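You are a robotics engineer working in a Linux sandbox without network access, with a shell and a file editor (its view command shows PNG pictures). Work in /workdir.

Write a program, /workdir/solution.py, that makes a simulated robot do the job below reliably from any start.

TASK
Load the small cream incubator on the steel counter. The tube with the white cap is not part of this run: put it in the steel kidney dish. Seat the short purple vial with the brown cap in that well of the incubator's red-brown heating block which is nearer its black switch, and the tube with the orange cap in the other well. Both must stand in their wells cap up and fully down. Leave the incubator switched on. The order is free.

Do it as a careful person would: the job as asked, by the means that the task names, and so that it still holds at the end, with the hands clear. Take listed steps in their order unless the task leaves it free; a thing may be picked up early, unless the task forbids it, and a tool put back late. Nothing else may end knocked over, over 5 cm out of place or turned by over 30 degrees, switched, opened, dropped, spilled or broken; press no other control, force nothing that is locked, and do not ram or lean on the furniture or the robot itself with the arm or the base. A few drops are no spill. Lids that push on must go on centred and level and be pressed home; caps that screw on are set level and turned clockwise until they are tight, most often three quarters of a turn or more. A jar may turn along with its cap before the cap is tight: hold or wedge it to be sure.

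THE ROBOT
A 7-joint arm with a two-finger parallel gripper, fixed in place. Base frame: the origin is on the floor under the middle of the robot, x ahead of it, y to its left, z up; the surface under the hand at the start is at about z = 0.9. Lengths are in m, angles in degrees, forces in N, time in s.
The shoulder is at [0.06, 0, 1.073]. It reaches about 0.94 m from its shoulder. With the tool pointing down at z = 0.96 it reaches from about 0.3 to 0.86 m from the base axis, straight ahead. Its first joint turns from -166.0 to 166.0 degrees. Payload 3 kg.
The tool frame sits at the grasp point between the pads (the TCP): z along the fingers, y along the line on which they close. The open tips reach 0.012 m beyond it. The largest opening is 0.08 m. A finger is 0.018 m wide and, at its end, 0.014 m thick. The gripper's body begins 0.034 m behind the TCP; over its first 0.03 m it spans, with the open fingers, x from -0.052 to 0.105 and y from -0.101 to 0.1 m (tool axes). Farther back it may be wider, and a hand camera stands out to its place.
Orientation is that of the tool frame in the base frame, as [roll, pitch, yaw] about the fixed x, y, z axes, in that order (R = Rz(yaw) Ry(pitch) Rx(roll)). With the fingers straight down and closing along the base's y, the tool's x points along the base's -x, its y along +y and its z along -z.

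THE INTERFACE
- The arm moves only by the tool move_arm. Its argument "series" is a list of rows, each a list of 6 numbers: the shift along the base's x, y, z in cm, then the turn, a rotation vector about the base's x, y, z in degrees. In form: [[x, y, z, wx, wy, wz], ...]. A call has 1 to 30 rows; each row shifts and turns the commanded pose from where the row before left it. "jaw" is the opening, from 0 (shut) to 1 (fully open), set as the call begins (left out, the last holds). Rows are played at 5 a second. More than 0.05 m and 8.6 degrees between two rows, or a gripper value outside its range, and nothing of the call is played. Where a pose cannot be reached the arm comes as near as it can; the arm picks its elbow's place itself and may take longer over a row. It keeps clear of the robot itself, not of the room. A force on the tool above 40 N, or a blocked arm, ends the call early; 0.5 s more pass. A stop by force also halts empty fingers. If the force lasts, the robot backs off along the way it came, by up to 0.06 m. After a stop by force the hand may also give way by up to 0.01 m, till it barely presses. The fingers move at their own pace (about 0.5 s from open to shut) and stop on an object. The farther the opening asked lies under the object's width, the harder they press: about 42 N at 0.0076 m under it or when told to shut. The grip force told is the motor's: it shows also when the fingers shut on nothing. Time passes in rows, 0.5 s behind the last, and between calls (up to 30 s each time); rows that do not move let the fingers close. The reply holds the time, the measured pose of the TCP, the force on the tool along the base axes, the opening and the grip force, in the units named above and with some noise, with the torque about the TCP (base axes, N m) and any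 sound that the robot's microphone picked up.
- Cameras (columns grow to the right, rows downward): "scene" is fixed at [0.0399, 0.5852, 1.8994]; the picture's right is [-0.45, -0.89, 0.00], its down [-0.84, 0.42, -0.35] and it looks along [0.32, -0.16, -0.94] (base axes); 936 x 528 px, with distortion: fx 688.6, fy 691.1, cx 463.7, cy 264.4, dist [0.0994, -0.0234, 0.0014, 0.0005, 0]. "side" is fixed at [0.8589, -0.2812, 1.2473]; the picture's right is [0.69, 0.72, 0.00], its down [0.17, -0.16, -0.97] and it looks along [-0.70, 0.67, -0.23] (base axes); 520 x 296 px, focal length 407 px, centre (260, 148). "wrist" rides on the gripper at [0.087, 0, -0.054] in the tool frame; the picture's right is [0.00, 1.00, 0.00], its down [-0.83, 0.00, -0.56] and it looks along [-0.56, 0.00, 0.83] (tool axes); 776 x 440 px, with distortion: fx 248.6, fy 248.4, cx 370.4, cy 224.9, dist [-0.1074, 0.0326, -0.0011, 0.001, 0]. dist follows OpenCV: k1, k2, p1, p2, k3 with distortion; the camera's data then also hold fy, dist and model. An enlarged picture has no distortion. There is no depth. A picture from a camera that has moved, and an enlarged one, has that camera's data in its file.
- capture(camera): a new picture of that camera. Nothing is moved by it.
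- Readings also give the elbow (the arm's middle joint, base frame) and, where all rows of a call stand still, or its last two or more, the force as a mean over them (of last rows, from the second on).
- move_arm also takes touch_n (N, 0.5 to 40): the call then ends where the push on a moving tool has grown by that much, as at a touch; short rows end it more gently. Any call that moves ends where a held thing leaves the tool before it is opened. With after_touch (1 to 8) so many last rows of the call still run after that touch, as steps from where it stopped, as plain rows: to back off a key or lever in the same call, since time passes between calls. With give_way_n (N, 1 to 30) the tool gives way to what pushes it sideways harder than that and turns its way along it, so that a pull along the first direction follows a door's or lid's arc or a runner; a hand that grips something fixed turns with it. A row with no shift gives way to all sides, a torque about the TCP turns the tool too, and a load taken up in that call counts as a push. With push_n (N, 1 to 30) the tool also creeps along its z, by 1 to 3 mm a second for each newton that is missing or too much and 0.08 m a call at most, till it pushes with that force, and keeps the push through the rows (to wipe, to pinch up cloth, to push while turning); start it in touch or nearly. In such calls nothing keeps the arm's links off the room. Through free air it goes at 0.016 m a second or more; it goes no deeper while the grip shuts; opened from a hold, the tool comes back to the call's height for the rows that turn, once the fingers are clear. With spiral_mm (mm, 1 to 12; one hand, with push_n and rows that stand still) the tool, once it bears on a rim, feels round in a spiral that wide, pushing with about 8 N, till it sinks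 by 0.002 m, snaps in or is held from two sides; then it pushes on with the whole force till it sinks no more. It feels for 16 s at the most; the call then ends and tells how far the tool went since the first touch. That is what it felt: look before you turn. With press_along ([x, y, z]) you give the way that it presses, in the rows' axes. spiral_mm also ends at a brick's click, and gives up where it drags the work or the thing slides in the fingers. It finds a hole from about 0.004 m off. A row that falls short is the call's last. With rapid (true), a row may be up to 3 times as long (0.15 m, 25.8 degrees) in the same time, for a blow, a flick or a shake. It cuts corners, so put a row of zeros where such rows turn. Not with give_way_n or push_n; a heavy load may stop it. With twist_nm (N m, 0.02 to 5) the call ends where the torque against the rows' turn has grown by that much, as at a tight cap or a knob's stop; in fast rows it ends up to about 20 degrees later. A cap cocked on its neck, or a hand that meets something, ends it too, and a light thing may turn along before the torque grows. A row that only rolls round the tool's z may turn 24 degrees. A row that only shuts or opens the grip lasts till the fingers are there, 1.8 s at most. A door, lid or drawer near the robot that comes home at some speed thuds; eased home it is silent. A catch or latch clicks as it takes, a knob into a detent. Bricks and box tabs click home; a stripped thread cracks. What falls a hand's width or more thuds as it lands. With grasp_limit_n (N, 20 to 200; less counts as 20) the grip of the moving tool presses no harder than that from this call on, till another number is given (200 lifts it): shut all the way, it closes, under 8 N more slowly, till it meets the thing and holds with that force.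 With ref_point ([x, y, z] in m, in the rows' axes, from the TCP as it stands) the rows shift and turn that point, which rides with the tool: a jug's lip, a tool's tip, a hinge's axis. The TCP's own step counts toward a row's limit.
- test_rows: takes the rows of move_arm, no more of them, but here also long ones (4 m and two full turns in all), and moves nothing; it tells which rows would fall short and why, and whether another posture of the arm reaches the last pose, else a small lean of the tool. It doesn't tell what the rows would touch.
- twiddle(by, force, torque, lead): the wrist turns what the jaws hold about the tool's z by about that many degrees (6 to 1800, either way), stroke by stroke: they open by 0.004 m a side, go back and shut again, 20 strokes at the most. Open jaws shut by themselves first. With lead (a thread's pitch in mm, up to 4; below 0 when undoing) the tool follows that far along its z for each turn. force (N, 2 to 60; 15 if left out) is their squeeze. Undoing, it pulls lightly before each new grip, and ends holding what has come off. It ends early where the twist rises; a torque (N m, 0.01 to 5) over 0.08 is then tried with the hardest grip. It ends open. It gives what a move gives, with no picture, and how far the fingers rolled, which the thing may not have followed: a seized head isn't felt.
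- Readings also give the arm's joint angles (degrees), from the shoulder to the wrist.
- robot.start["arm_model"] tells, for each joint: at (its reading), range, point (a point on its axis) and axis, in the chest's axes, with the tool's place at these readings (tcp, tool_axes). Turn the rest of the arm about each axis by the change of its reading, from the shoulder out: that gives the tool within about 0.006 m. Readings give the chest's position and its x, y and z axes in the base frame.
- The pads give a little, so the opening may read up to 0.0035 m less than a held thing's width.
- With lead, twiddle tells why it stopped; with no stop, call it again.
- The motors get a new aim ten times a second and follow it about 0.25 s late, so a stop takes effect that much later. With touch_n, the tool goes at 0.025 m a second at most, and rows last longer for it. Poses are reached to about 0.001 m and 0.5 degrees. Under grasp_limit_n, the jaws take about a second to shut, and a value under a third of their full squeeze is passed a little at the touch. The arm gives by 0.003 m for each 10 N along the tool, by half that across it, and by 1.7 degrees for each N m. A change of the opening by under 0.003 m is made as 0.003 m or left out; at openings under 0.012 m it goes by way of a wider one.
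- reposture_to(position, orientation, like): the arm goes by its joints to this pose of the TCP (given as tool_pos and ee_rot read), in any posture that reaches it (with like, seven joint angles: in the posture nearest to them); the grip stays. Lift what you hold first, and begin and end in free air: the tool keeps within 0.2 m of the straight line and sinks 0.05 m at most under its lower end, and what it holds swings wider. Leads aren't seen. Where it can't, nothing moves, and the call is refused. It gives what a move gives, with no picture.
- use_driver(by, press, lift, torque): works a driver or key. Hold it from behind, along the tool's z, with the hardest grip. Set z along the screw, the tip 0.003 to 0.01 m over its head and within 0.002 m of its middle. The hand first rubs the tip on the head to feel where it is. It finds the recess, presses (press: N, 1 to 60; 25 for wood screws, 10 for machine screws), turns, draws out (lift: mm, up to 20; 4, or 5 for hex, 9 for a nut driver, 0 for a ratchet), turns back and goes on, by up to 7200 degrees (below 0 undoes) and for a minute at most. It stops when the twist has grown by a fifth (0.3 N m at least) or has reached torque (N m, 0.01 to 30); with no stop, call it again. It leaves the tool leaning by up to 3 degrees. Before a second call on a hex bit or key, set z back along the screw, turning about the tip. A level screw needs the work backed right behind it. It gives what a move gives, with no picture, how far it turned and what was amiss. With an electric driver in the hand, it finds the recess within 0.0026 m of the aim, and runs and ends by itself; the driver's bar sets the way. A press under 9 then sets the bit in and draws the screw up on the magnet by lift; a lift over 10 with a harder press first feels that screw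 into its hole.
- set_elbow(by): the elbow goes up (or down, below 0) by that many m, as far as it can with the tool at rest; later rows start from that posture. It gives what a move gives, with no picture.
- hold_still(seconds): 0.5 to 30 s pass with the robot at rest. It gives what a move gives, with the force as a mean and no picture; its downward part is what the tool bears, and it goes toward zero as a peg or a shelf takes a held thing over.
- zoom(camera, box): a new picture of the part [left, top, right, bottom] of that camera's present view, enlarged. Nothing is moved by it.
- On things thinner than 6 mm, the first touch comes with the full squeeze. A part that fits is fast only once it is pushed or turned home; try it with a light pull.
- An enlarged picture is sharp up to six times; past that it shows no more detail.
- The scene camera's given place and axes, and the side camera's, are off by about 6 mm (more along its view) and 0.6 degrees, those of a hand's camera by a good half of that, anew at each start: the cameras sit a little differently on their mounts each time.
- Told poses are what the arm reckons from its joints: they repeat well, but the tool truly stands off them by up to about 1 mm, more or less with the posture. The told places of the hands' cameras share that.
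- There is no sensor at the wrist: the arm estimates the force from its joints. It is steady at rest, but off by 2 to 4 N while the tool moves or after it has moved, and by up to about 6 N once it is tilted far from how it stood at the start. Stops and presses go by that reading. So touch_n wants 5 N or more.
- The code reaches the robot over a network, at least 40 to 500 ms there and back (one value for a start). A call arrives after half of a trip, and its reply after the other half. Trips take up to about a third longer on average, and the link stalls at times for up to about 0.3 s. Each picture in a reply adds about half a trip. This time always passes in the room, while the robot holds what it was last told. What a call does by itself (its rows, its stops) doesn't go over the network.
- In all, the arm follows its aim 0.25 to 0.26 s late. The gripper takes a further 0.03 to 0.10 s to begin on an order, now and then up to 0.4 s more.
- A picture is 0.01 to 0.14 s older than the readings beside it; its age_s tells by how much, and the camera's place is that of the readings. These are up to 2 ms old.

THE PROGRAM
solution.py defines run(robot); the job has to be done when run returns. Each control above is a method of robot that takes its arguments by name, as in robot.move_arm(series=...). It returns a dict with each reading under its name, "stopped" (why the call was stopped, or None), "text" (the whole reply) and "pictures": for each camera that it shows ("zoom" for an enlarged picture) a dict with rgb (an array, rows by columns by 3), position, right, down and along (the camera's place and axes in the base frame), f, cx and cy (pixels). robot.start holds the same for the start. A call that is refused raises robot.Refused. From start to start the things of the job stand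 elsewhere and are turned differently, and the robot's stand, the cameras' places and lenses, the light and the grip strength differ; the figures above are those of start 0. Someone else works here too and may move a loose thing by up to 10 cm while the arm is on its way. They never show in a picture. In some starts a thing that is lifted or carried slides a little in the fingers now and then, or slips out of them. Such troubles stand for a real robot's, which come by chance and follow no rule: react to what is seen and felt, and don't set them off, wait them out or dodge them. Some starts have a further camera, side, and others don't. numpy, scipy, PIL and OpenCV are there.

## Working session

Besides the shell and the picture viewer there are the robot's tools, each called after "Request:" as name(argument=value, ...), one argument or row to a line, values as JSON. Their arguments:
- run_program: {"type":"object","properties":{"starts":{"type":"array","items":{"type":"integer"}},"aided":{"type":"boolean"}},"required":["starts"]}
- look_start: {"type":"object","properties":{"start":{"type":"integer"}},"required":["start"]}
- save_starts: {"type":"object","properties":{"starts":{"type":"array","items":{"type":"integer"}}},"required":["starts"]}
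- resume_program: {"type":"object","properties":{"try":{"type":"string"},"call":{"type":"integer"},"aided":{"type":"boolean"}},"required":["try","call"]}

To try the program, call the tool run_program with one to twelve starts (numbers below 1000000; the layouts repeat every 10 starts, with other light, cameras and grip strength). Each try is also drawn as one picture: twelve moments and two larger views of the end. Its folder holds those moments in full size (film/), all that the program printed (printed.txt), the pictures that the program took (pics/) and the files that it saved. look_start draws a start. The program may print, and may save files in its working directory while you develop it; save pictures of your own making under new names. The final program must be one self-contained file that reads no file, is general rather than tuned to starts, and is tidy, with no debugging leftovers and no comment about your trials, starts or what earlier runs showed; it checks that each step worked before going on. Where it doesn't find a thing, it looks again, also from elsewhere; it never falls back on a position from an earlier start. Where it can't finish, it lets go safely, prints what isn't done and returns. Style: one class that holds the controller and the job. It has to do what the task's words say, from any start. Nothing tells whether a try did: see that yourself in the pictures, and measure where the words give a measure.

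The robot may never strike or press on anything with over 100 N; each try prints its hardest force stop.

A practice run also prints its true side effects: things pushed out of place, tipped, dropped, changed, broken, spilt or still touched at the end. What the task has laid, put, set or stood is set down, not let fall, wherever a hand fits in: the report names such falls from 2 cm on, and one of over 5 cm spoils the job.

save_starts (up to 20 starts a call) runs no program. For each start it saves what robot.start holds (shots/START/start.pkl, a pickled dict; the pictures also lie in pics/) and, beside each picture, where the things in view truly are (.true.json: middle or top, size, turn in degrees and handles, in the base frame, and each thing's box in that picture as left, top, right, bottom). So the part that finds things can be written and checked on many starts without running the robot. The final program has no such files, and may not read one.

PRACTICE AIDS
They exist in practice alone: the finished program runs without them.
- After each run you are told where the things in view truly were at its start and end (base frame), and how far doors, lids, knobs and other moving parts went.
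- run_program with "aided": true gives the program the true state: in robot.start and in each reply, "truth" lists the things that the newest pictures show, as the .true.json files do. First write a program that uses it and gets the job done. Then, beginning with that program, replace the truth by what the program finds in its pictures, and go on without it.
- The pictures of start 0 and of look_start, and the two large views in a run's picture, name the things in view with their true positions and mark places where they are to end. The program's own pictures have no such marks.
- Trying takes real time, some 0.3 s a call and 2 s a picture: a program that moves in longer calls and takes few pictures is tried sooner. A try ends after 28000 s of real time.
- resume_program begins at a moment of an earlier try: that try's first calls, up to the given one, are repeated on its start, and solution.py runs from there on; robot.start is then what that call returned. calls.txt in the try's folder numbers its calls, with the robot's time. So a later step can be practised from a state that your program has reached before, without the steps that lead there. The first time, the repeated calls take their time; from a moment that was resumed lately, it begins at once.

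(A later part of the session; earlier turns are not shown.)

```bash
cd /workdir; cat dev/geo.py; cat dev/mont.py; for s in 0 6; do echo == $s; cut -c1-230 runs/006_start$s/printed.txt | head -48; done
```

```text
import sys; sys.path.insert(0,'/workdir/dev')
from lib import *
import json,glob
def truth(s):
    seen={}
    for f in glob.glob(f'/workdir/shots/{s}/pics/*.true.json'):
        for t in json.load(open(f))['things']: seen.setdefault(t['name'],t)
    return seen
def frame(T):
    wl=np.array(T['incubator left well']['top']); wr=np.array(T['incubator right well']['top'])
    a=T['incubator left well']['yaw']+90; B=Rz(a); O=(wl+wr)/2-0.021*B[:,0]; O[2]=0.9
    return O,B
def start(s): return pickle.load(open(f'/workdir/shots/{s}/start.pkl','rb'))
def ray(c,uv):
    K=np.array([[c['f'],0,c['cx']],[0,c.get('fy',c['f']),c['cy']],[0,0,1]])
    n=cv2.undistortPointsIter(np.array(uv,float).reshape(-1,1,2),K,np.array(c.get('dist',np.zeros(5)),float),None,None,(3,50,1e-9)).reshape(-1,2)
    d=n[:,:1]*c['right']+n[:,1:]*c['down']+c['along']; return d/np.linalg.norm(d,axis=1)[:,None]
def tri(obs):
    A=np.zeros((3,3)); b=np.zeros(3); rs=[]
    for s,cam,uv in obs:
        c=start(s)['pictures'][cam]; O,B=frame(truth(s)); o=B.T@(c['position']-O); d=B.T@ray(c,uv)[0]
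        M=np.eye(3)-np.outer(d,d); A+=M; b+=M@o; rs.append((M,o))
    p=np.linalg.solve(A,b); return np.round(p,3),[round(float(np.linalg.norm(M@(p-o))),3) for M,o in rs]
def box(im,c,O,B,lo,hi,col):
    for ax in range(3):
        for i in (0,1):
            for j in (0,1):
                P=np.zeros((30,3)); o=[k for k in range(3) if k!=ax]
                P[:,ax]=np.linspace(lo[ax],hi[ax],30); P[:,o[0]]=(lo,hi)[i][o[0]]; P[:,o[1]]=(lo,hi)[j][o[1]]
                Pw=O+P@B.T; d=Pw-c['position']; ok=(d@c['along'])>0.45*np.linalg.norm(d,axis=1)
                if ok.sum()>1: cv2.polylines(im,[np.int32(proj(c,Pw[ok]))],False,col,1,cv2.LINE_AA)
import sys,pickle,cv2,numpy as np,os
def load(f):
    if f.endswith('.pkl'):
        d=pickle.load(open(f,'rb')); return list(d['pictures'].values())[0]['rgb'][:,:,::-1]
    return cv2.imread(f)
def mont(ims,cols,w=None,names=None):
    w=w or ims[0].shape[1]; h=max(int(i.shape[0]*w/i.shape[1]) for i in ims)
    out=np.zeros((h*((len(ims)+cols-1)//cols),w*cols,3),np.uint8)
    for k,i in enumerate(ims):
        i=cv2.resize(i,(w,int(i.shape[0]*w/i.shape[1])),interpolation=cv2.INTER_AREA if w<i.shape[1] else cv2.INTER_LINEAR).copy()
        if names: cv2.putText(i,names[k],(4,16),0,0.5,(0,255,255),1)
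        out[k//cols*h:k//cols*h+i.shape[0],k%cols*w:k%cols*w+w]=i
    return out
if __name__=='__main__':
    out,cols,w=sys.argv[1],int(sys.argv[2]),int(sys.argv[3]); fs=sys.argv[4:]
    cv2.imwrite(out,mont([load(f) for f in fs],cols,w,[os.path.basename(f)[:-4] for f in fs]))
== 0
2.1 survey tcp[0.1263, 0.2969, 1.2] gap0.0801 0.0 q[57, -48, 14, 140, 10, 87, 21]   
2.1 sv tcp[0.1263, 0.2969, 1.2] gap0.0801 0.0 q[57, -48, 14, 140, 10, 87, 21]   
5.3 via tcp[0.241, 0.5514, 1.1017] gap0.0801 0.0 q[64, 5, 8, 108, -1, 67, -63]   
6.5 jaw tcp[0.2411, 0.5511, 1.1007] gap0.036 0.1 q[64, 4, 8, 108, -1, 67, -63]   
8.0 over counterweight tube tcp[0.2824, 0.6726, 1.0167] gap0.036 0.1 q[68, 32, 5, 82, -3, 67, -62]   
10.8 down tcp[0.2834, 0.6721, 0.9605] gap0.036 0.0 q[68, 34, 5, 86, -3, 60, -62]   
12.4 jaw tcp[0.2835, 0.672, 0.9605] gap0.0157 25.4 q[68, 34, 5, 86, -3, 60, -62]   
13.4 lift tcp[0.2831, 0.6713, 1.0019] gap0.0157 25.2 q[67, 32, 6, 83, -3, 65, -62]   counter [0.283, 0.671, 0.997] y-135 t90 rel[0, 0, 5]
16.5 carry tcp[0.3917, 0.2489, 0.9989] gap0.0157 25.5 q[47, -18, -10, 149, -4, 49, -138]   counter [0.391, 0.249, 0.994] y-92 t90 rel[-1, 0, 5]
17.5 in tcp[0.3921, 0.2497, 0.9504] gap0.0157 25.5 q[48, -12, -11, 152, -3, 40, -138]   counter [0.392, 0.25, 0.946] y-92 t90 rel[0, 0, 4]
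19.8 in tcp[0.3916, 0.2489, 0.9167] gap0.0157 25.2 q[48, -7, -11, 153, -2, 34, -139] stopped in row 1: the force on the tool changed by as much as was asked; the commanded pose now lies on the row's line, as far along as the tool 
20.8 jaw tcp[0.3909, 0.2491, 0.9167] gap0.0196 0.1 q[48, -7, -11, 153, -2, 34, -139]   counter [0.391, 0.25, 0.912] y-92 t90 rel[0, -1, 5] | kidney  [0.39, 0.234, 0.921] y178 t0 rel[0, 15, -4]
22.0 up tcp[0.3909, 0.2483, 1.0206] gap0.0196 0.0 q[47, -20, -10, 147, -4, 52, -138]   
23.6 jaw tcp[0.391, 0.2484, 1.0202] gap0.0 13.6 q[47, -20, -10, 147, -4, 52, -138]   
26.6 sw tcp[0.2238, 0.6768, 1.0194] gap0.0 14.1 q[69, 29, 10, 86, -5, 66, -56]   
27.6 sw tcp[0.222, 0.6744, 0.9803] gap0.0 13.7 q[68, 31, 10, 89, -6, 61, -56]   
29.2 sw tcp[0.2232, 0.6755, 0.97] gap0.0 14.1 q[68, 31, 10, 90, -6, 59, -55] stopped in row 1: the force on the tool changed by as much as was asked; the commanded pose now lies on the row's line, as far along as the tool got  
30.2 sw tcp[0.2228, 0.6744, 1.0193] gap0.0 13.9 q[68, 29, 11, 86, -6, 66, -56]  click 
31.4 jaw tcp[0.2227, 0.6746, 1.0194] gap0.0399 0.0 q[68, 29, 11, 86, -6, 66, -56]   
34.5 over spore test vial tcp[0.2982, 0.5308, 1.0258] gap0.0399 0.0 q[66, 8, 0, 115, 0, 57, 21]   
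35.5 down tcp[0.2974, 0.5302, 0.9463] gap0.0399 0.0 q[69, 14, -3, 119, 1, 46, 20]   
37.5 jaw tcp[0.2973, 0.53, 0.9459] gap0.0154 27.7 q[68, 14, -3, 120, 1, 46, 20]   spore t [0.298, 0.531, 0.926] y119 t1 rel[-1, 0, 20]
38.8 lift tcp[0.2986, 0.5299, 1.0249] gap0.0 32.4 q[68, 8, -2, 115, 0, 57, 21] stopped in row 3: the held thing left the tool; the commanded pose is now the measured one  spore t [0.298, 0.531, 0.926] y111 t0 rel
40.6 carry tcp[0.2691, 0.6938, 1.0192] gap0.0 32.8 q[72, 35, 2, 76, -1, 70, 29]   
41.6 al tcp[0.2657, 0.7194, 1.0195] gap0.0 32.4 q[73, 41, 2, 66, -1, 73, 29] stopped in row 2: the force on the tool passed its limit at 106 N (the readings are from after the stop); the commanded pose is now the measured one  
42.7 ins tcp[0.2662, 0.7204, 1.0173] gap0.0 32.5 q[73, 41, 2, 66, -1, 73, 29] stopped in row 1: the force on the tool changed by as much as was asked; the commanded pose now lies on the row's line, as far along as the tool got  
43.9 jaw tcp[0.2654, 0.7192, 1.0175] gap0.0301 0.0 q[73, 41, 2, 66, -2, 73, 30]   
44.9 up tcp[0.2695, 0.6947, 1.0404] gap0.0301 0.1 q[72, 35, 2, 73, -1, 72, 29]   
51.4 via tcp[0.1765, 0.4736, 1.0484] gap0.0301 0.1 q[64, -18, 11, 151, -70, 19, -87]   
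52.4 jaw tcp[0.1766, 0.4736, 1.0484] gap0.036 0.0 q[64, -18, 11, 151, -70, 19, -87]   
53.6 over cell fluid tube tcp[0.1306, 0.4283, 0.978] gap0.036 0.1 q[62, -18, 19, 158, -88, 19, -62]   
56.7 down tcp[0.1314, 0.4281, 0.9165] gap0.036 0.1 q[61, -6, 21, 155, -107, 24, -42]   
58.5 jaw tcp[0.1312, 0.4279, 0.9163] gap0.0161 25.7 q[61, -6, 21, 155, -107, 24, -42]   cell fl [0.142, 0.438, 0.908] y-45 t90 rel[5, 1, 16]
59.7 lift tcp[0.1314, 0.4285, 1.0182] gap0.0168 0.5 q[66, -24, 15, 160, -73, 19, -78]   cell fl [0.142, 0.439, 1.009] y-45 t88 rel[4, 0, 17]
61.2 elbow tcp[0.1313, 0.4287, 1.0181] gap0.015 27.9 q[66, -24, 15, 160, -73, 19, -78]   cell fl [0.142, 0.439, 1.002] y-44 t82 rel[-1, 0, 22]
66.2 roll tcp[0.2126, 0.51, 1.0287] gap0.015 27.6 q[144, -23, -77, 152, -12, -6, -22]   cell fl [0.211, 0.526, 1.014] y-170 t8 rel[-1, 0, 22]
68.4 elbow tcp[0.2127, 0.51, 1.0285] gap0.015 27.5 q[141, -16, -61, 145, 65, -1, -85]   
70.2 carry tcp[0.3115, 0.6515, 1.031] gap0.015 27.9 q[122, 31, -61, 111, 89, 40, -89]   cell fl [0.31, 0.668, 1.017] y-170 t8 rel[-2, 0, 22]
71.9 elbow tcp[0.312, 0.6514, 1.0307] gap0.015 27.6 q[92, 19, -25, 111, 74, 25, -86]   cell fl [0.311, 0.667, 1.016] y-170 t8 rel[-1, 0, 21]
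72.9 al tcp[0.3123, 0.6356, 1.0112] gap0.015 28.0 q[91, 19, -24, 114, 78, 24, -91]   cell fl [0.311, 0.652, 0.997] y-170 t8 rel[-2, 0, 22]
73.8 elbow tcp[0.3124, 0.6357, 1.0114] gap0.015 27.6 q[91, 19, -24, 114, 78, 24, -91]   
75.2 ins tcp[0.3123, 0.6359, 1.0019] gap0.015 27.0 q[90, 20, -23, 114, 80, 24, -93] stopped in row 1: the force on the tool changed by as much as was asked; the commanded pose now lies on the row's line, as far along as the tool g
76.4 jaw tcp[0.3124, 0.6359, 1.0019] gap0.0339 0.0 q[90, 20, -23, 114, 80, 24, -93]   cell fl [0.396, 0.602, 0.909] y167 t90 rel
77.4 back tcp[0.317, 0.586, 1.0506] gap0.0339 0.0 q[91, 7, -25, 123, 70, 23, -88]   cell fl [0.407, 0.599, 0.908] y167 t90 rel
78.3 elbow tcp[0.317, 0.5864, 1.0511] gap0.0339 0.0 q[91, 8, -25, 123, 70, 24, -88]   
81.5 up tcp[0.2761, 0.5171, 1.1497] gap0.0339 0.1 q[93, 0, -25, 107, 0, 73, 22]   
82.4 elbow tcp[0.2763, 0.5168, 1.1499] gap0.0339 0.0 q[93, 0, -25, 107, 0, 73, 22]   
== 6
2.0 survey tcp[0.2991, 0.1702, 1.1995] gap0.0799 0.1 q[53, -50, -12, 141, -9, 88, 46]   
2.0 sv tcp[0.2991, 0.1702, 1.1995] gap0.0799 0.1 q[53, -50, -12, 141, -9, 88, 46]   
5.2 via tcp[0.5604, 0.2701, 1.1008] gap0.0799 0.1 q[72, 3, -44, 111, 2, 67, -64]   
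6.1 elbow tcp[0.5602, 0.27, 1.101] gap0.0799 0.1 q[72, 3, -44, 111, 2, 67, -63]   
7.5 jaw tcp[0.5602, 0.27, 1.101] gap0.0365 0.1 q[72, 3, -44, 111, 2, 67, -63]   
8.9 over counterweight tube tcp[0.6763, 0.3244, 1.0164] gap0.0365 0.2 q[58, 35, -40, 85, 23, 68, -75]   
10.4 elbow tcp[0.676, 0.3243, 1.0159] gap0.0365 0.0 q[33, 29, -6, 86, 3, 65, -64]   
13.2 down tcp[0.6757, 0.3257, 0.9617] gap0.0365 0.1 q[32, 32, -6, 89, 4, 59, -64]   
15.0 jaw tcp[0.6756, 0.3257, 0.9617] gap0.0158 27.4 q[32, 32, -6, 89, 4, 59, -64]   
15.8 lift tcp[0.6759, 0.3245, 1.001] gap0.0157 27.1 q[32, 30, -6, 87, 3, 63, -64]   counter [0.676, 0.324, 0.995] y-180 t90 rel[1, 0, 6]
18.4 carry tcp[0.4265, 0.065, 0.9998] gap0.0158 27.8 q[22, -26, -12, 156, -7, 50, -106]   counter [0.427, 0.064, 0.994] y-149 t90 rel[1, 0, 6]
19.4 in tcp[0.426, 0.0641, 0.9501] gap0.0158 27.2 q[22, -20, -13, 159, -7, 40, -106]   counter [0.427, 0.063, 0.944] y-149 t90 rel[1, 0, 6]
21.7 in tcp[0.4262, 0.0653, 0.9175] gap0.0158 27.4 q[23, -14, -14, 161, -6, 34, -107] stopped in row 1: the force on the tool changed by as much as was asked; the commanded pose now lies on the row's line, as far along as the tool
23.1 jaw tcp[0.4262, 0.0653, 0.9178] gap0.02 0.1 q[23, -14, -14, 160, -6, 34, -107]   
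24.3 up tcp[0.426, 0.0644, 1.0198] gap0.02 0.0 q[22, -28, -12, 154, -7, 53, -106]   
25.7 jaw tcp[0.4259, 0.0644, 1.0201] gap0.0 0.1 q[22, -28, -12, 154, -7, 53, -106]   
28.2 sw tcp[0.6354, 0.3707, 1.0207] gap0.0 0.1 q[32, 27, 0, 89, 0, 65, -57]   
29.2 sw tcp[0.6353, 0.3701, 0.9796] gap0.0 0.1 q[32, 29, 1, 92, 0, 59, -57]   
30.8 sw tcp[0.6356, 0.3697, 0.9701] gap0.0 0.3 q[32, 29, 1, 93, 0, 58, -57] stopped in row 1: the force on the tool changed by as much as was asked; the commanded pose now lies on the row's line, as far along as the tool got  
31.8 sw tcp[0.6341, 0.3701, 1.0196] gap0.0 0.1 q[32, 26, 1, 90, -1, 64, -57]  click 
32.9 jaw tcp[0.6341, 0.37, 1.0198] gap0.04 0.1 q[32, 26, 1, 90, -1, 64, -57]   
35.9 over spore test vial tcp[0.496, 0.303, 1.0253] gap0.04 0.0 q[39, 0, -4, 126, 0, 54, 35]   
36.9 down tcp[0.4961, 0.3025, 0.9466] gap0.04 0.0 q[38, 7, -4, 130, 1, 43, 34]   
38.8 jaw tcp[0.4961, 0.3025, 0.9463] gap0.0158 24.2 q[39, 7, -4, 130, 1, 43, 34]   spore t [0.496, 0.303, 0.926] y-39 t0 rel[0, 0, 20]
39.8 lift tcp[0.4958, 0.3032, 1.0257] gap0.0 14.7 q[38, 0, -3, 126, 0, 54, 34] stopped in row 2: the held thing left the tool; the commanded pose is now the measured one  spore t [0.497, 0.302, 0.926] y-31 t0 rel
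41.4 carry tcp[0.6808, 0.3501, 1.0208] gap0.0 14.9 q[33, 32, -4, 80, 3, 68, 28]   spore t [0.497, 0.301, 0.926] y-31 t0 rel
43.1 al tcp[0.76, 0.3711, 1.0132] gap0.0 14.6 q[29, 63, -4, 28, 4, 89, 27]   
43.9 ins tcp[0.7599, 0.3711, 1.0125] gap0.0 15.2 q[29, 62, -4, 31, 4, 88, 27]   
45.1 jaw tcp[0.76, 0.3711, 1.0126] gap0.0301 0.2 q[29, 62, -4, 31, 4, 88, 27]   
46.6 up tcp[0.6803, 0.3499, 1.0405] gap0.0301 0.2 q[32, 31, -4, 79, 2, 70, 28]   
53.0 via tcp[0.4603, 0.2602, 1.0485] gap0.0301 0.1 q[27, -20, 6, 152, -70, 23, -86]   
54.2 jaw tcp[0.4603, 0.2603, 1.0485] gap0.036 0.1 q[27, -20, 6, 152, -70, 23, -86]   
55.3 over cell fluid tube tcp[0.396, 0.2596, 0.9784] gap0.036 0.1 q[27, -19, 13, 160, -85, 23, -64]   
58.4 down tcp[0.3962, 0.2602, 0.9158] gap0.036 0.0 q[26, -7, 15, 157, -102, 27, -44]   
60.0 jaw tcp[0.3962, 0.2602, 0.916] gap0.0158 28.0 q[26, -7, 15, 157, -102, 27, -44]   
61.1 lift tcp[0.3957, 0.2598, 1.0181] gap0.0158 27.7 q[29, -26, 11, 161, -71, 24, -78]   cell fl [0.41, 0.26, 1.01] y-90 t90 rel[4, 0, 16]
66.1 roll tcp[0.5105, 0.26, 1.0282] gap0.0158 28.0 q[96, -22, -73, 154, -17, -7, -16]   cell fl [0.515, 0.266, 1.014] y140 t0 rel[5, 0, 15]
68.5 elbow tcp[0.5103, 0.26, 1.0287] gap0.0158 27.9 q[90, -16, -52, 146, 72, -1, -89]   cell fl [0.515, 0.266, 1.015] y140 t0 rel[4, 0, 15]
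70.1 carry tcp[0.6804, 0.2898, 1.0305] gap0.0158 27.5 q[77, 27, -58, 114, 87, 35, -90]   cell fl [0.685, 0.296, 1.016] y140 t0 rel[5, 0, 16]
71.5 elbow tcp[0.681, 0.2893, 1.0302] gap0.0158 28.2 q[59, 19, -36, 114, 78, 26, -88]   cell fl [0.686, 0.295, 1.016] y140 t0 rel[5, 0, 15]
72.3 al tcp[0.6759, 0.2847, 1.0113] gap0.0157 26.9 q[58, 20, -34, 115, 82, 26, -92]   cell fl [0.681, 0.291, 0.997] y133 t1 rel[4, 0, 16]
73.2 elbow tcp[0.6755, 0.2847, 1.012] gap0.0157 27.2 q[58, 19, -34, 115, 82, 26, -92]   cell fl [0.681, 0.291, 0.998] y133 t1 rel[4, 0, 16]
75.7 ins tcp[0.6773, 0.2837, 0.9743] gap0.0157 27.7 q[55, 23, -32, 114, 90, 26, -100] stopped in row 2: the force on the tool changed by as much as was asked; the commanded pose now lies on the row's line, as far along as the tool
76.9 jaw tcp[0.6763, 0.2843, 0.9742] gap0.0337 0.1 q[55, 23, -32, 114, 91, 26, -100]   cell fl [0.682, 0.29, 0.96] y133 t0 rel[4, -1, 16]
78.1 back tcp[0.6456, 0.2459, 1.0233] gap0.0337 0.1 q[57, 11, -34, 124, 80, 24, -94]   
79.0 elbow tcp[0.6458, 0.2459, 1.0232] gap0.0337 0.1 q[57, 11, -34, 124, 80, 24, -94]   
82.0 up tcp[0.5599, 0.2193, 1.1511] gap0.0337 0.0 q[60, -4, -35, 110, -2, 73, 25]   
82.8 elbow tcp[0.56, 0.2194, 1.151] gap0.0337 0.1 q[60, -4, -35, 110, -2, 73, 25]   
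```

```bash
cd /workdir; for s in 8 3 4; do echo == $s; grep -v -E "elbow tcp.*\]   $|jaw tcp.*\]   $" runs/006_start$s/printed.txt | sed -E 's/stopped in row ([0-9]+): the force on the tool changed[^|]*got/TOUCH\1/; s/; the commanded pose is now the measured one//; s/ q\[[^]]*\]//' | cut -c1-200 | head -40; done
```

```text
== 8
2.4 survey tcp[0.2999, 0.1706, 1.1993] gap0.08 0.1   
3.4 sv tcp[0.3004, 0.1705, 1.1994] gap0.08 0.0   
6.5 via tcp[0.5599, 0.27, 1.1007] gap0.08 0.0   
9.1 over counterweight tube tcp[0.6765, 0.3251, 1.0163] gap0.0359 0.0   
11.9 down tcp[0.6757, 0.3254, 0.9608] gap0.0359 0.1   
14.1 lift tcp[0.6759, 0.3252, 1.0012] gap0.0158 21.6   counter [0.676, 0.324, 0.997] y-180 t90 rel[1, 0, 4]
18.1 carry tcp[0.4533, 0.0765, 0.9997] gap0.0158 21.3   counter [0.454, 0.076, 0.995] y45 t90 rel[-1, 0, 5]
19.1 in tcp[0.4526, 0.0769, 0.9499] gap0.0158 20.7   counter [0.453, 0.076, 0.945] y45 t90 rel[-1, 0, 5]
21.5 in tcp[0.4538, 0.0773, 0.9168] gap0.0158 21.1 TOUCH1  counter [0.454, 0.077, 0.912] y45 t90 rel[0, 0, 5]
22.5 jaw tcp[0.4543, 0.0783, 0.9171] gap0.0197 0.0   counter [0.455, 0.077, 0.912] y45 t90 rel[-1, 0, 5] | kidney  [0.443, 0.067, 0.921] y135 t0 rel[0, -16, -4]
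23.8 up tcp[0.453, 0.0766, 1.0199] gap0.0197 0.2   
29.0 sw tcp[0.6351, 0.3712, 1.0196] gap0.0 16.7   
29.8 sw tcp[0.635, 0.3701, 0.9812] gap0.0 16.6   
31.4 sw tcp[0.6354, 0.3701, 0.9696] gap0.0 16.6 TOUCH1  
32.4 sw tcp[0.6342, 0.3698, 1.019] gap0.0 16.4  click 
36.8 over spore test vial tcp[0.3837, 0.3852, 1.0272] gap0.0399 0.1   
38.0 down tcp[0.3844, 0.3844, 0.9457] gap0.0399 0.0   
39.2 jaw tcp[0.3842, 0.3842, 0.9455] gap0.0147 21.5   spore t [0.384, 0.383, 0.926] y158 t1 rel[0, -1, 20]
40.4 lift tcp[0.3837, 0.3855, 1.0257] gap0.0147 20.8   spore t [0.383, 0.385, 1.007] y158 t1 rel[1, 0, 19]
41.6 carry tcp[0.4326, 0.38, 1.0244] gap0.0147 21.0 stopped in row 3: the force on the tool passed its limit at 75 N (the readings are from after the stop)  spore t [0.432, 0.379, 1.005] y158 t1 rel[1
42.6 al tcp[0.4452, 0.3796, 1.0231] gap0.0147 20.4 stopped in row 3: the force on the tool passed its limit at 44 N (the readings are from after the stop)  spore t [0.446, 0.379, 1.004] y165 t2 rel[0,
43.7 ins tcp[0.4466, 0.3793, 1.0228] gap0.0147 21.3 TOUCH1  spore t [0.447, 0.379, 1.004] y165 t2 rel[0, -1, 19]
45.3 jaw tcp[0.4467, 0.3793, 1.0229] gap0.0298 0.1   spore t [0.448, 0.38, 0.926] y165 t1 rel
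46.3 up tcp[0.4508, 0.3796, 1.0231] gap0.0298 0.1 stopped in row 2: the force on the tool passed its limit at 42 N (the readings are from after the stop)  spore t [0.448, 0.38, 0.926] y165 t0 rel
52.7 via tcp[0.4597, 0.2609, 1.0489] gap0.0298 0.1   
55.1 over cell fluid tube tcp[0.3957, 0.26, 0.9778] gap0.0357 0.0   
58.4 down tcp[0.3963, 0.2605, 0.9185] gap0.0357 0.2 TOUCH2  
60.0 jaw tcp[0.3963, 0.2604, 0.9186] gap0.0153 20.9   cell fl [0.41, 0.26, 0.908] y-84 t90 rel[3, 1, 17]
61.2 lift tcp[0.3959, 0.2594, 1.0173] gap0.0153 21.1   cell fl [0.41, 0.259, 1.007] y-84 t90 rel[3, 1, 17]
66.3 roll tcp[0.5105, 0.2598, 1.0301] gap0.0153 21.2   cell fl [0.518, 0.267, 1.017] y135 t6 rel[3, -1, 16]
69.1 elbow tcp[0.5106, 0.2595, 1.0306] gap0.0153 21.1   cell fl [0.518, 0.268, 1.018] y135 t6 rel[2, 0, 17]
70.9 carry tcp[0.681, 0.2905, 1.03] gap0.0153 21.1   cell fl [0.688, 0.298, 1.018] y135 t6 rel[2, -1, 16]
72.9 al tcp[0.6735, 0.2821, 1.0122] gap0.0153 21.1   cell fl [0.681, 0.29, 1.0] y135 t6 rel[2, -1, 16]
75.3 ins tcp[0.6739, 0.2816, 0.9993] gap0.0153 21.5 TOUCH1  cell fl [0.681, 0.29, 0.987] y135 t6 rel[1, 0, 16]
76.5 jaw tcp[0.6739, 0.2816, 0.9993] gap0.0344 0.0   cell fl [0.684, 0.292, 0.96] y143 t3 rel[19, 1, 37]
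77.6 back tcp[0.6419, 0.244, 1.0484] gap0.0344 0.1   cell fl [0.683, 0.291, 0.96] y143 t1 rel
78.5 elbow tcp[0.6421, 0.244, 1.0482] gap0.0344 0.0   cell fl [0.682, 0.291, 0.96] y143 t0 rel
81.5 up tcp[0.5604, 0.2198, 1.1512] gap0.0344 0.1   
== 3
2.9 survey tcp[0.3496, 0.1198, 1.2003] gap0.0799 0.1   
4.5 sv tcp[0.3503, 0.1202, 1.2002] gap0.0799 0.2   
8.2 via tcp[0.6096, 0.2193, 1.1004] gap0.0799 0.0   
12.9 over counterweight tube tcp[0.7274, 0.2752, 1.0167] gap0.0365 0.1   
17.1 down tcp[0.7262, 0.2753, 0.9619] gap0.0365 0.1   
19.5 lift tcp[0.7257, 0.274, 1.0006] gap0.0159 30.1   counter [0.725, 0.274, 0.994] y-180 t90 rel[0, 1, 7]
21.1 elbow tcp[0.726, 0.2744, 1.001] gap0.0159 29.8   counter [0.726, 0.274, 0.995] y-180 t90 rel[0, 0, 6]
24.5 carry tcp[0.4549, -0.1415, 0.9988] gap0.0154 30.4   counter [0.455, -0.142, 0.995] y178 t90 rel[1, 0, 4]
25.7 elbow tcp[0.4553, -0.1413, 0.9992] gap0.0154 30.6   counter [0.455, -0.141, 0.995] y178 t90 rel[0, 0, 4]
26.9 in tcp[0.4557, -0.1416, 0.9502] gap0.0151 29.6   counter [0.456, -0.142, 0.947] y178 t90 rel[0, 0, 3]
29.5 in tcp[0.4559, -0.1416, 0.9162] gap0.0151 30.0 TOUCH1  counter [0.456, -0.142, 0.913] y178 t90 rel[0, 0, 3]
31.0 jaw tcp[0.456, -0.1417, 0.9164] gap0.0192 0.1   counter [0.455, -0.142, 0.912] y178 t90 rel[0, 1, 4] | kidney  [0.441, -0.141, 0.921] y88 t0 rel[0, 15, -5]
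32.4 up tcp[0.4556, -0.1418, 1.0202] gap0.0192 0.1   counter [0.453, -0.142, 0.912] y178 t90 rel | kidney  [0.44, -0.141, 0.921] y88 t0 rel
38.5 sw tcp[0.6857, 0.3195, 1.0199] gap0.0 23.2   
39.5 sw tcp[0.6844, 0.3207, 0.98] gap0.0 22.7   
41.4 sw tcp[0.6853, 0.3198, 0.9701] gap0.0 23.1 TOUCH1  
42.6 sw tcp[0.6836, 0.3201, 1.0199] gap0.0 22.8  click 
47.3 over spore test vial tcp[0.4158, 0.1766, 1.0248] gap0.04 0.0   
48.5 down tcp[0.4171, 0.1776, 0.9472] gap0.04 0.1   
50.0 jaw tcp[0.417, 0.1778, 0.9471] gap0.0151 30.2   spore t [0.416, 0.178, 0.926] y39 t1 rel[1, 0, 21]
51.2 lift tcp[0.416, 0.1773, 1.0259] gap0.0151 30.1   spore t [0.415, 0.177, 1.005] y38 t0 rel[1, 0, 21]
53.9 carry tcp[0.7306, 0.2994, 1.02] gap0.0149 30.3   spore t [0.73, 0.299, 0.999] y38 t0 rel[1, 0, 21]
54.9 al tcp[0.7317, 0.3005, 1.005] gap0.0149 30.1   spore t [0.731, 0.3, 0.984] y38 t0 rel[1, 0, 21]
57.8 ins tcp[0.7323, 0.3006, 0.9668] gap0.0149 30.1 TOUCH2  spore t [0.731, 0.301, 0.946] y38 t0 rel[1, 0, 21]
60.5 up tcp[0.7309, 0.3001, 1.0396] gap0.03 0.0   
67.1 via tcp[0.5106, 0.2097, 1.051] gap0.03 0.1   
70.0 over cell fluid tube tcp[0.4453, 0.2097, 0.9791] gap0.0359 0.1   
73.3 down tcp[0.4469, 0.2105, 0.9159] gap0.0359 0.1   
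76.2 lift tcp[0.4448, 0.2104, 1.0178] gap0.0157 30.1   cell fl [0.458, 0.21, 1.01] y-90 t90 rel[4, 0, 15]
78.7 roll tcp[0.4599, 0.2105, 1.0193] gap0.0 23.0 stopped in row 3: the held thing left the tool thud cell fl [0.479, 0.177, 0.908] y97 t90 rel
81.0 carry tcp[0.7308, 0.2397, 1.0295] gap0.0 23.8   
84.6 al tcp[0.9346, 0.29, 1.0152] gap0.0 23.4   
87.2 ins tcp[0.9351, 0.2895, 1.0143] gap0.0 23.7   
89.7 back tcp[0.9385, 0.2796, 1.0154] gap0.034 0.1   
93.1 up tcp[0.6093, 0.1705, 1.1497] gap0.034 0.0   
== 4
1.4 survey tcp[0.2501, 0.22, 1.1997] gap0.0801 0.1   
1.4 sv tcp[0.2501, 0.22, 1.1997] gap0.0801 0.1   
4.4 via tcp[0.511, 0.3202, 1.1002] gap0.0801 0.0   
7.9 over counterweight tube tcp[0.6262, 0.3754, 1.0152] gap0.0355 0.1   counter [0.578, 0.36, 0.956] y178 t90 rel[15, 48, 59]
9.7 over counterweight tube tcp[0.5776, 0.3593, 1.0158] gap0.0355 0.1   
13.3 down tcp[0.5782, 0.3595, 0.9613] gap0.0355 0.2   
14.5 jaw tcp[0.5782, 0.3595, 0.9614] gap0.0156 31.2   counter [0.578, 0.359, 0.956] y-180 t90 rel[1, 0, 5]
15.2 lift tcp[0.5776, 0.3602, 1.0013] gap0.0156 31.0   counter [0.578, 0.36, 0.996] y-180 t90 rel[0, 0, 5]
18.4 carry tcp[0.3961, 0.1301, 0.9994] gap0.0156 31.1   counter [0.396, 0.13, 0.994] y-167 t90 rel[0, 0, 5]
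19.4 elbow tcp[0.3963, 0.1297, 0.9993] gap0.0156 31.0   counter [0.396, 0.129, 0.994] y-167 t90 rel[1, 0, 5]
20.4 in tcp[0.3969, 0.1294, 0.9506] gap0.0156 31.4   counter [0.397, 0.129, 0.945] y-167 t90 rel[0, 0, 6]
22.6 in tcp[0.3966, 0.1291, 0.9171] gap0.0156 31.3 TOUCH1  counter [0.396, 0.129, 0.912] y-167 t90 rel[0, 1, 5]
24.1 jaw tcp[0.3966, 0.1291, 0.9174] gap0.0196 0.1   kidney  [0.411, 0.133, 0.921] y-77 t0 rel[-1, -15, -4]
25.4 up tcp[0.3956, 0.1298, 1.0202] gap0.0196 0.1   
30.3 sw tcp[0.5847, 0.4196, 1.0206] gap0.0 21.4   
31.4 sw tcp[0.5851, 0.4199, 0.9801] gap0.0 21.2   
33.0 sw tcp[0.5861, 0.4196, 0.9704] gap0.0 21.4 TOUCH1  
34.7 sw tcp[0.584, 0.4207, 1.0187] gap0.0 21.1  click 
38.8 over spore test vial tcp[0.3299, 0.365, 1.0258] gap0.0399 0.2   
39.9 down tcp[0.3293, 0.3655, 0.9466] gap0.0399 0.1   
42.0 lift tcp[0.3302, 0.3648, 1.0254] gap0.016 30.6   spore t [0.33, 0.364, 1.005] y175 t0 rel[0, -1, 20]
44.3 carry tcp[0.6308, 0.4004, 1.0202] gap0.016 31.2   spore t [0.631, 0.4, 1.0] y175 t0 rel[0, 0, 20]
45.1 elbow tcp[0.6307, 0.4004, 1.02] gap0.016 30.9   spore t [0.631, 0.4, 1.0] y174 t0 rel[0, 0, 20]
45.9 al tcp[0.6307, 0.4003, 1.0048] gap0.016 30.8   spore t [0.631, 0.4, 0.985] y174 t0 rel[0, 0, 20]
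49.3 ins tcp[0.63, 0.4004, 0.9661] gap0.016 30.9 TOUCH2  spore t [0.63, 0.4, 0.946] y174 t0 rel[0, 0, 20]
51.4 up tcp[0.6315, 0.3996, 1.0402] gap0.0299 0.0   
57.8 via tcp[0.4108, 0.3103, 1.0488] gap0.0299 0.0   
60.1 over cell fluid tube tcp[0.3459, 0.3094, 0.9777] gap0.0359 0.1   
63.1 down tcp[0.3461, 0.31, 0.9158] gap0.0359 0.1   
65.4 lift tcp[0.346, 0.3104, 1.0189] gap0.016 30.4   cell fl [0.36, 0.31, 1.011] y-90 t90 rel[4, 0, 15]
70.4 roll tcp[0.4602, 0.3112, 1.029] gap0.016 31.3   cell fl [0.465, 0.317, 1.015] y141 t0 rel[5, 0, 15]
71.2 elbow tcp[0.4606, 0.3102, 1.0295] gap0.016 30.9   cell fl [0.465, 0.316, 1.015] y141 t1 rel[5, 0, 15]
72.8 carry tcp[0.6309, 0.3403, 1.0296] gap0.016 30.8   cell fl [0.636, 0.346, 1.015] y141 t1 rel[5, 0, 16]
74.8 elbow tcp[0.6305, 0.3406, 1.0301] gap0.016 30.9   cell fl [0.635, 0.346, 1.016] y141 t1 rel[5, 0, 15]
75.5 al tcp[0.6272, 0.3343, 1.0114] gap0.016 30.3   cell fl [0.632, 0.34, 0.997] y140 t1 rel[5, 0, 15]
76.4 elbow tcp[0.6272, 0.3346, 1.0116] gap0.016 31.6   cell fl [0.632, 0.34, 0.997] y141 t0 rel[5, 0, 15]
78.8 ins tcp[0.6266, 0.3337, 0.9743] gap0.016 31.4 TOUCH2  cell fl [0.631, 0.339, 0.96] y140 t0 rel[5, 0, 15]
80.9 back tcp[0.5945, 0.2963, 1.024] gap0.0338 0.0   
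85.7 up tcp[0.5098, 0.27, 1.1492] gap0.0338 0.0   
```

```bash
cd /workdir; for s in 1 2 5 7 9 10 11; do echo == $s; grep -E "kidney|rel *$|rel \|" runs/006_start$s/printed.txt | sed -E 's/stopped in row ([0-9]+): the force on the tool changed[^|]*got/TOUCH\1/; s/; the commanded pose is now the measured one//; s/ q\[[^]]*\]//' | cut -c1-220 | head; done; ls runs/006_start0; cat runs/006_start0/calls.txt | head -5
```

```text
== 1
27.3 up tcp[0.369, 0.1878, 1.0203] gap0.0197 0.1   kidney  [0.374, 0.173, 0.921] y-161 t0 rel
== 2
24.9 jaw tcp[0.394, 0.0584, 0.9178] gap0.0194 0.2   counter [0.393, 0.058, 0.912] y79 t90 rel[1, -1, 6] | kidney  [0.397, 0.074, 0.921] y-10 t0 rel[0, 16, -3]
== 5
== 7
23.8 jaw tcp[0.4698, 0.0972, 0.9178] gap0.0196 0.1   kidney  [0.455, 0.093, 0.921] y105 t0 rel[0, 15, -3]
== 9
23.0 in tcp[0.34, 0.3847, 0.9169] gap0.0157 24.1 TOUCH1  counter [0.34, 0.385, 0.912] y-173 t90 rel[0, 0, 5] | kidney  [0.325, 0.383, 0.921] y97 t0 rel[0, 15, -4]
26.1 up tcp[0.3399, 0.3841, 1.0204] gap0.0194 0.1   kidney  [0.324, 0.382, 0.921] y97 t0 rel
== 10
27.0 jaw tcp[0.3921, 0.249, 0.9181] gap0.0198 0.0   kidney  [0.391, 0.234, 0.921] y178 t0 rel[-1, 15, -3]
28.3 up tcp[0.3904, 0.2487, 1.0196] gap0.0198 0.0   kidney  [0.391, 0.233, 0.921] y178 t0 rel
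== 11
28.3 jaw tcp[0.37, 0.1886, 0.9172] gap0.0196 0.0   counter [0.369, 0.188, 0.912] y109 t90 rel[1, 0, 5] | kidney  [0.374, 0.173, 0.921] y-161 t0 rel[1, -16, -4]
calls.txt
film
film.png
pics
printed.txt
solution.py
sv.pkl
1 2.1 s move_arm
2 2.3 s capture
3 5.3 s move_arm
4 6.5 s move_arm
5 8.0 s move_arm
```

```bash
cd /workdir; python dev/mont.py v/a.png 2 776 runs/006_start0/sv.pkl runs/006_start1/sv.pkl runs/006_start2/sv.pkl runs/006_start3/sv.pkl runs/006_start5/sv.pkl runs/006_start8/sv.pkl; ls runs/003_start2 runs/004_start4 runs/005_start4 | tr '\n' ' '
```

```text
runs/003_start2: a.pkl b.pkl c.pkl calls.txt d0.pkl d1.pkl d2.pkl film film.png pics printed.txt solution.py z1.pkl z2.pkl z3.pkl z4.pkl z5.pkl zd0.pkl zd1.pkl zd2.pkl  runs/004_start4: calls.txt film film.png h0.pkl h1.pkl hh0.pkl hh1.pkl i0.pkl i1.pkl i2.pkl iz0.pkl iz1.pkl iz2.pkl j0.pkl j1.pkl j2.pkl jz0.pkl jz1.pkl jz2.pkl k0.pkl k1.pkl k2.pkl k3.pkl k4.pkl pics printed.txt s0.pkl s1.pkl s2.pkl s2z.pkl s2zz.pkl solution.py w0.pkl w1.pkl w2.pkl w3.pkl w3z.pkl  runs/005_start4: calls.txt dv0.pkl dv1.pkl dv2.pkl dz0.pkl dz1.pkl dz2.pkl film film.png o0.pkl o1.pkl o2.pkl o3z.pkl o4.pkl o4z.pkl o5.pkl o6.pkl o6z.pkl pics printed.txt solution.py sv.pkl v0.pkl v1.pkl v1z.pkl v2z.pkl v3.pkl v3z.pkl 
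```

View /workdir/v/a.png

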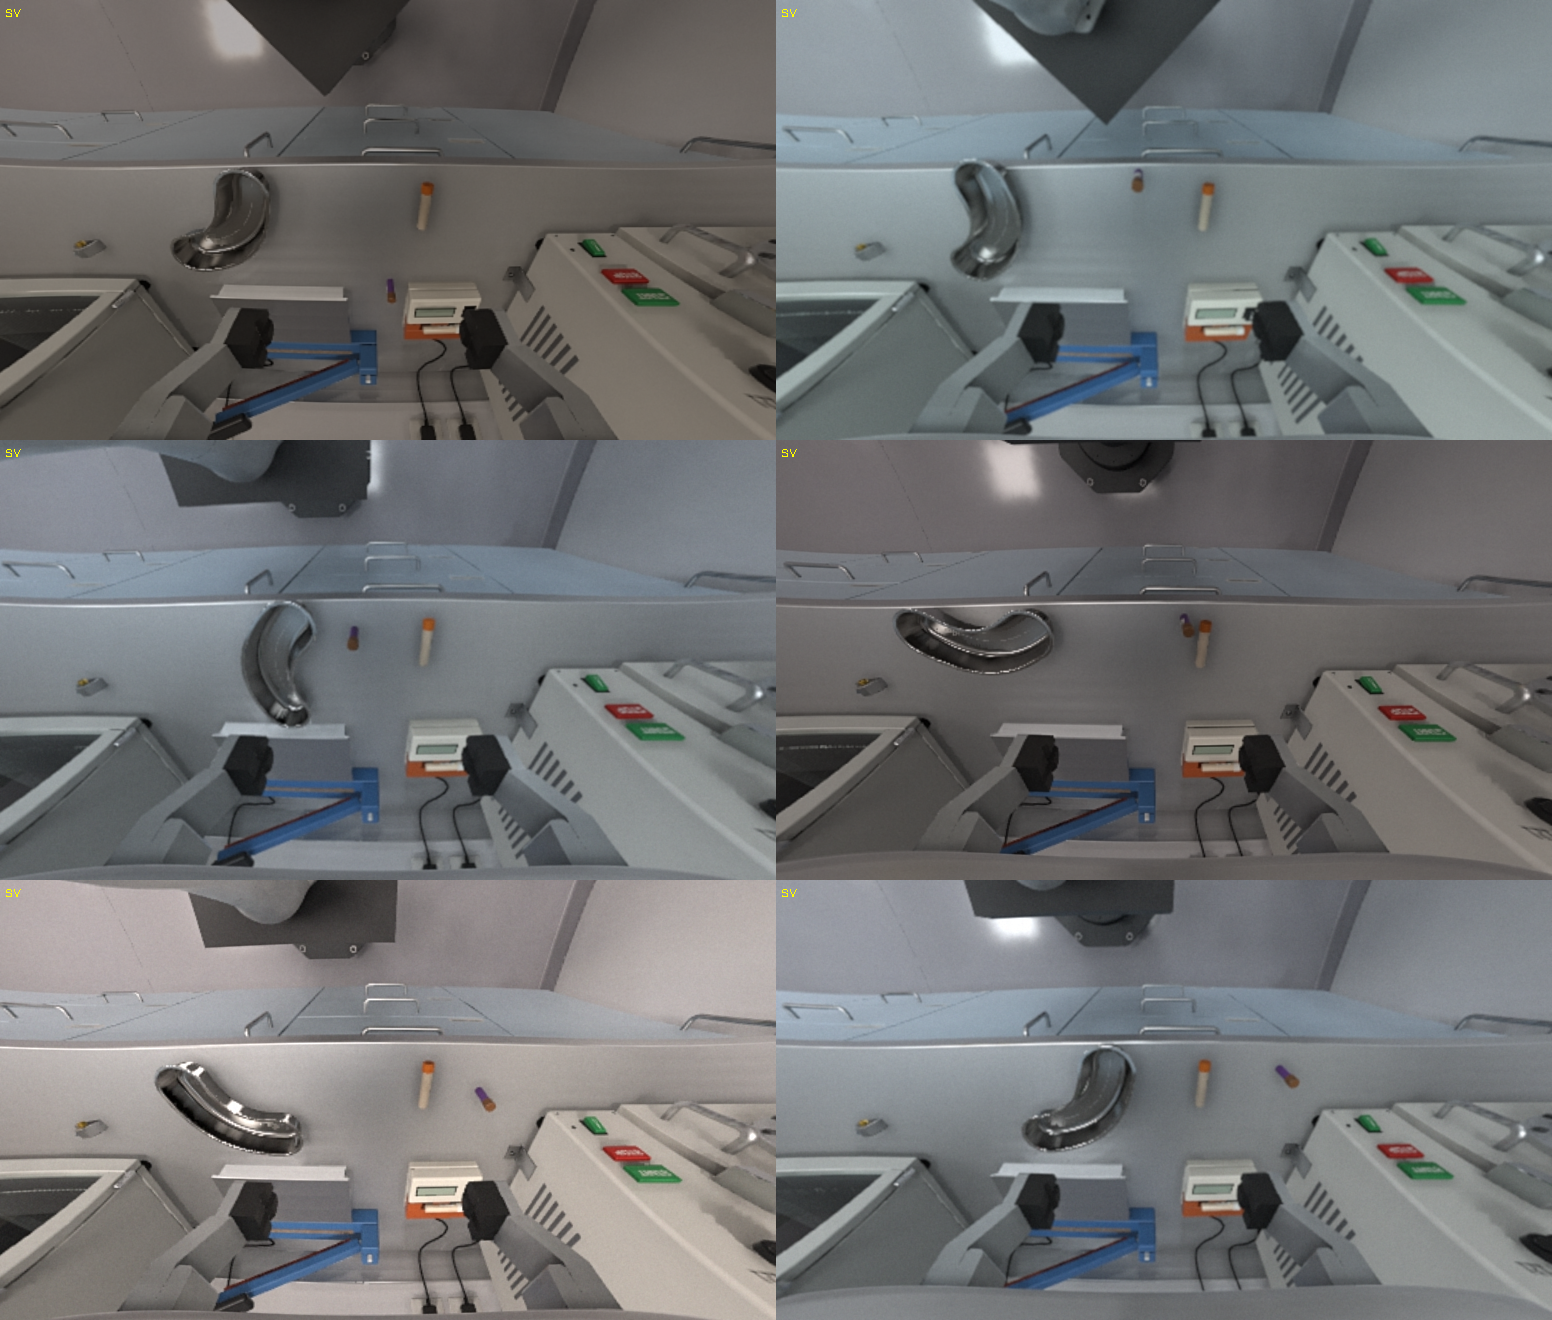

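```bash
cd /workdir; python dev/mont.py v/a.png 3 520 runs/004_start4/{i0,iz0,iz2,j0,jz0,jz2,s2z}.pkl runs/005_start4/{dv0,dz0,v2z,v3z,o3z,o4z,o6z,o4}.pkl
```

```text
(no output)
```

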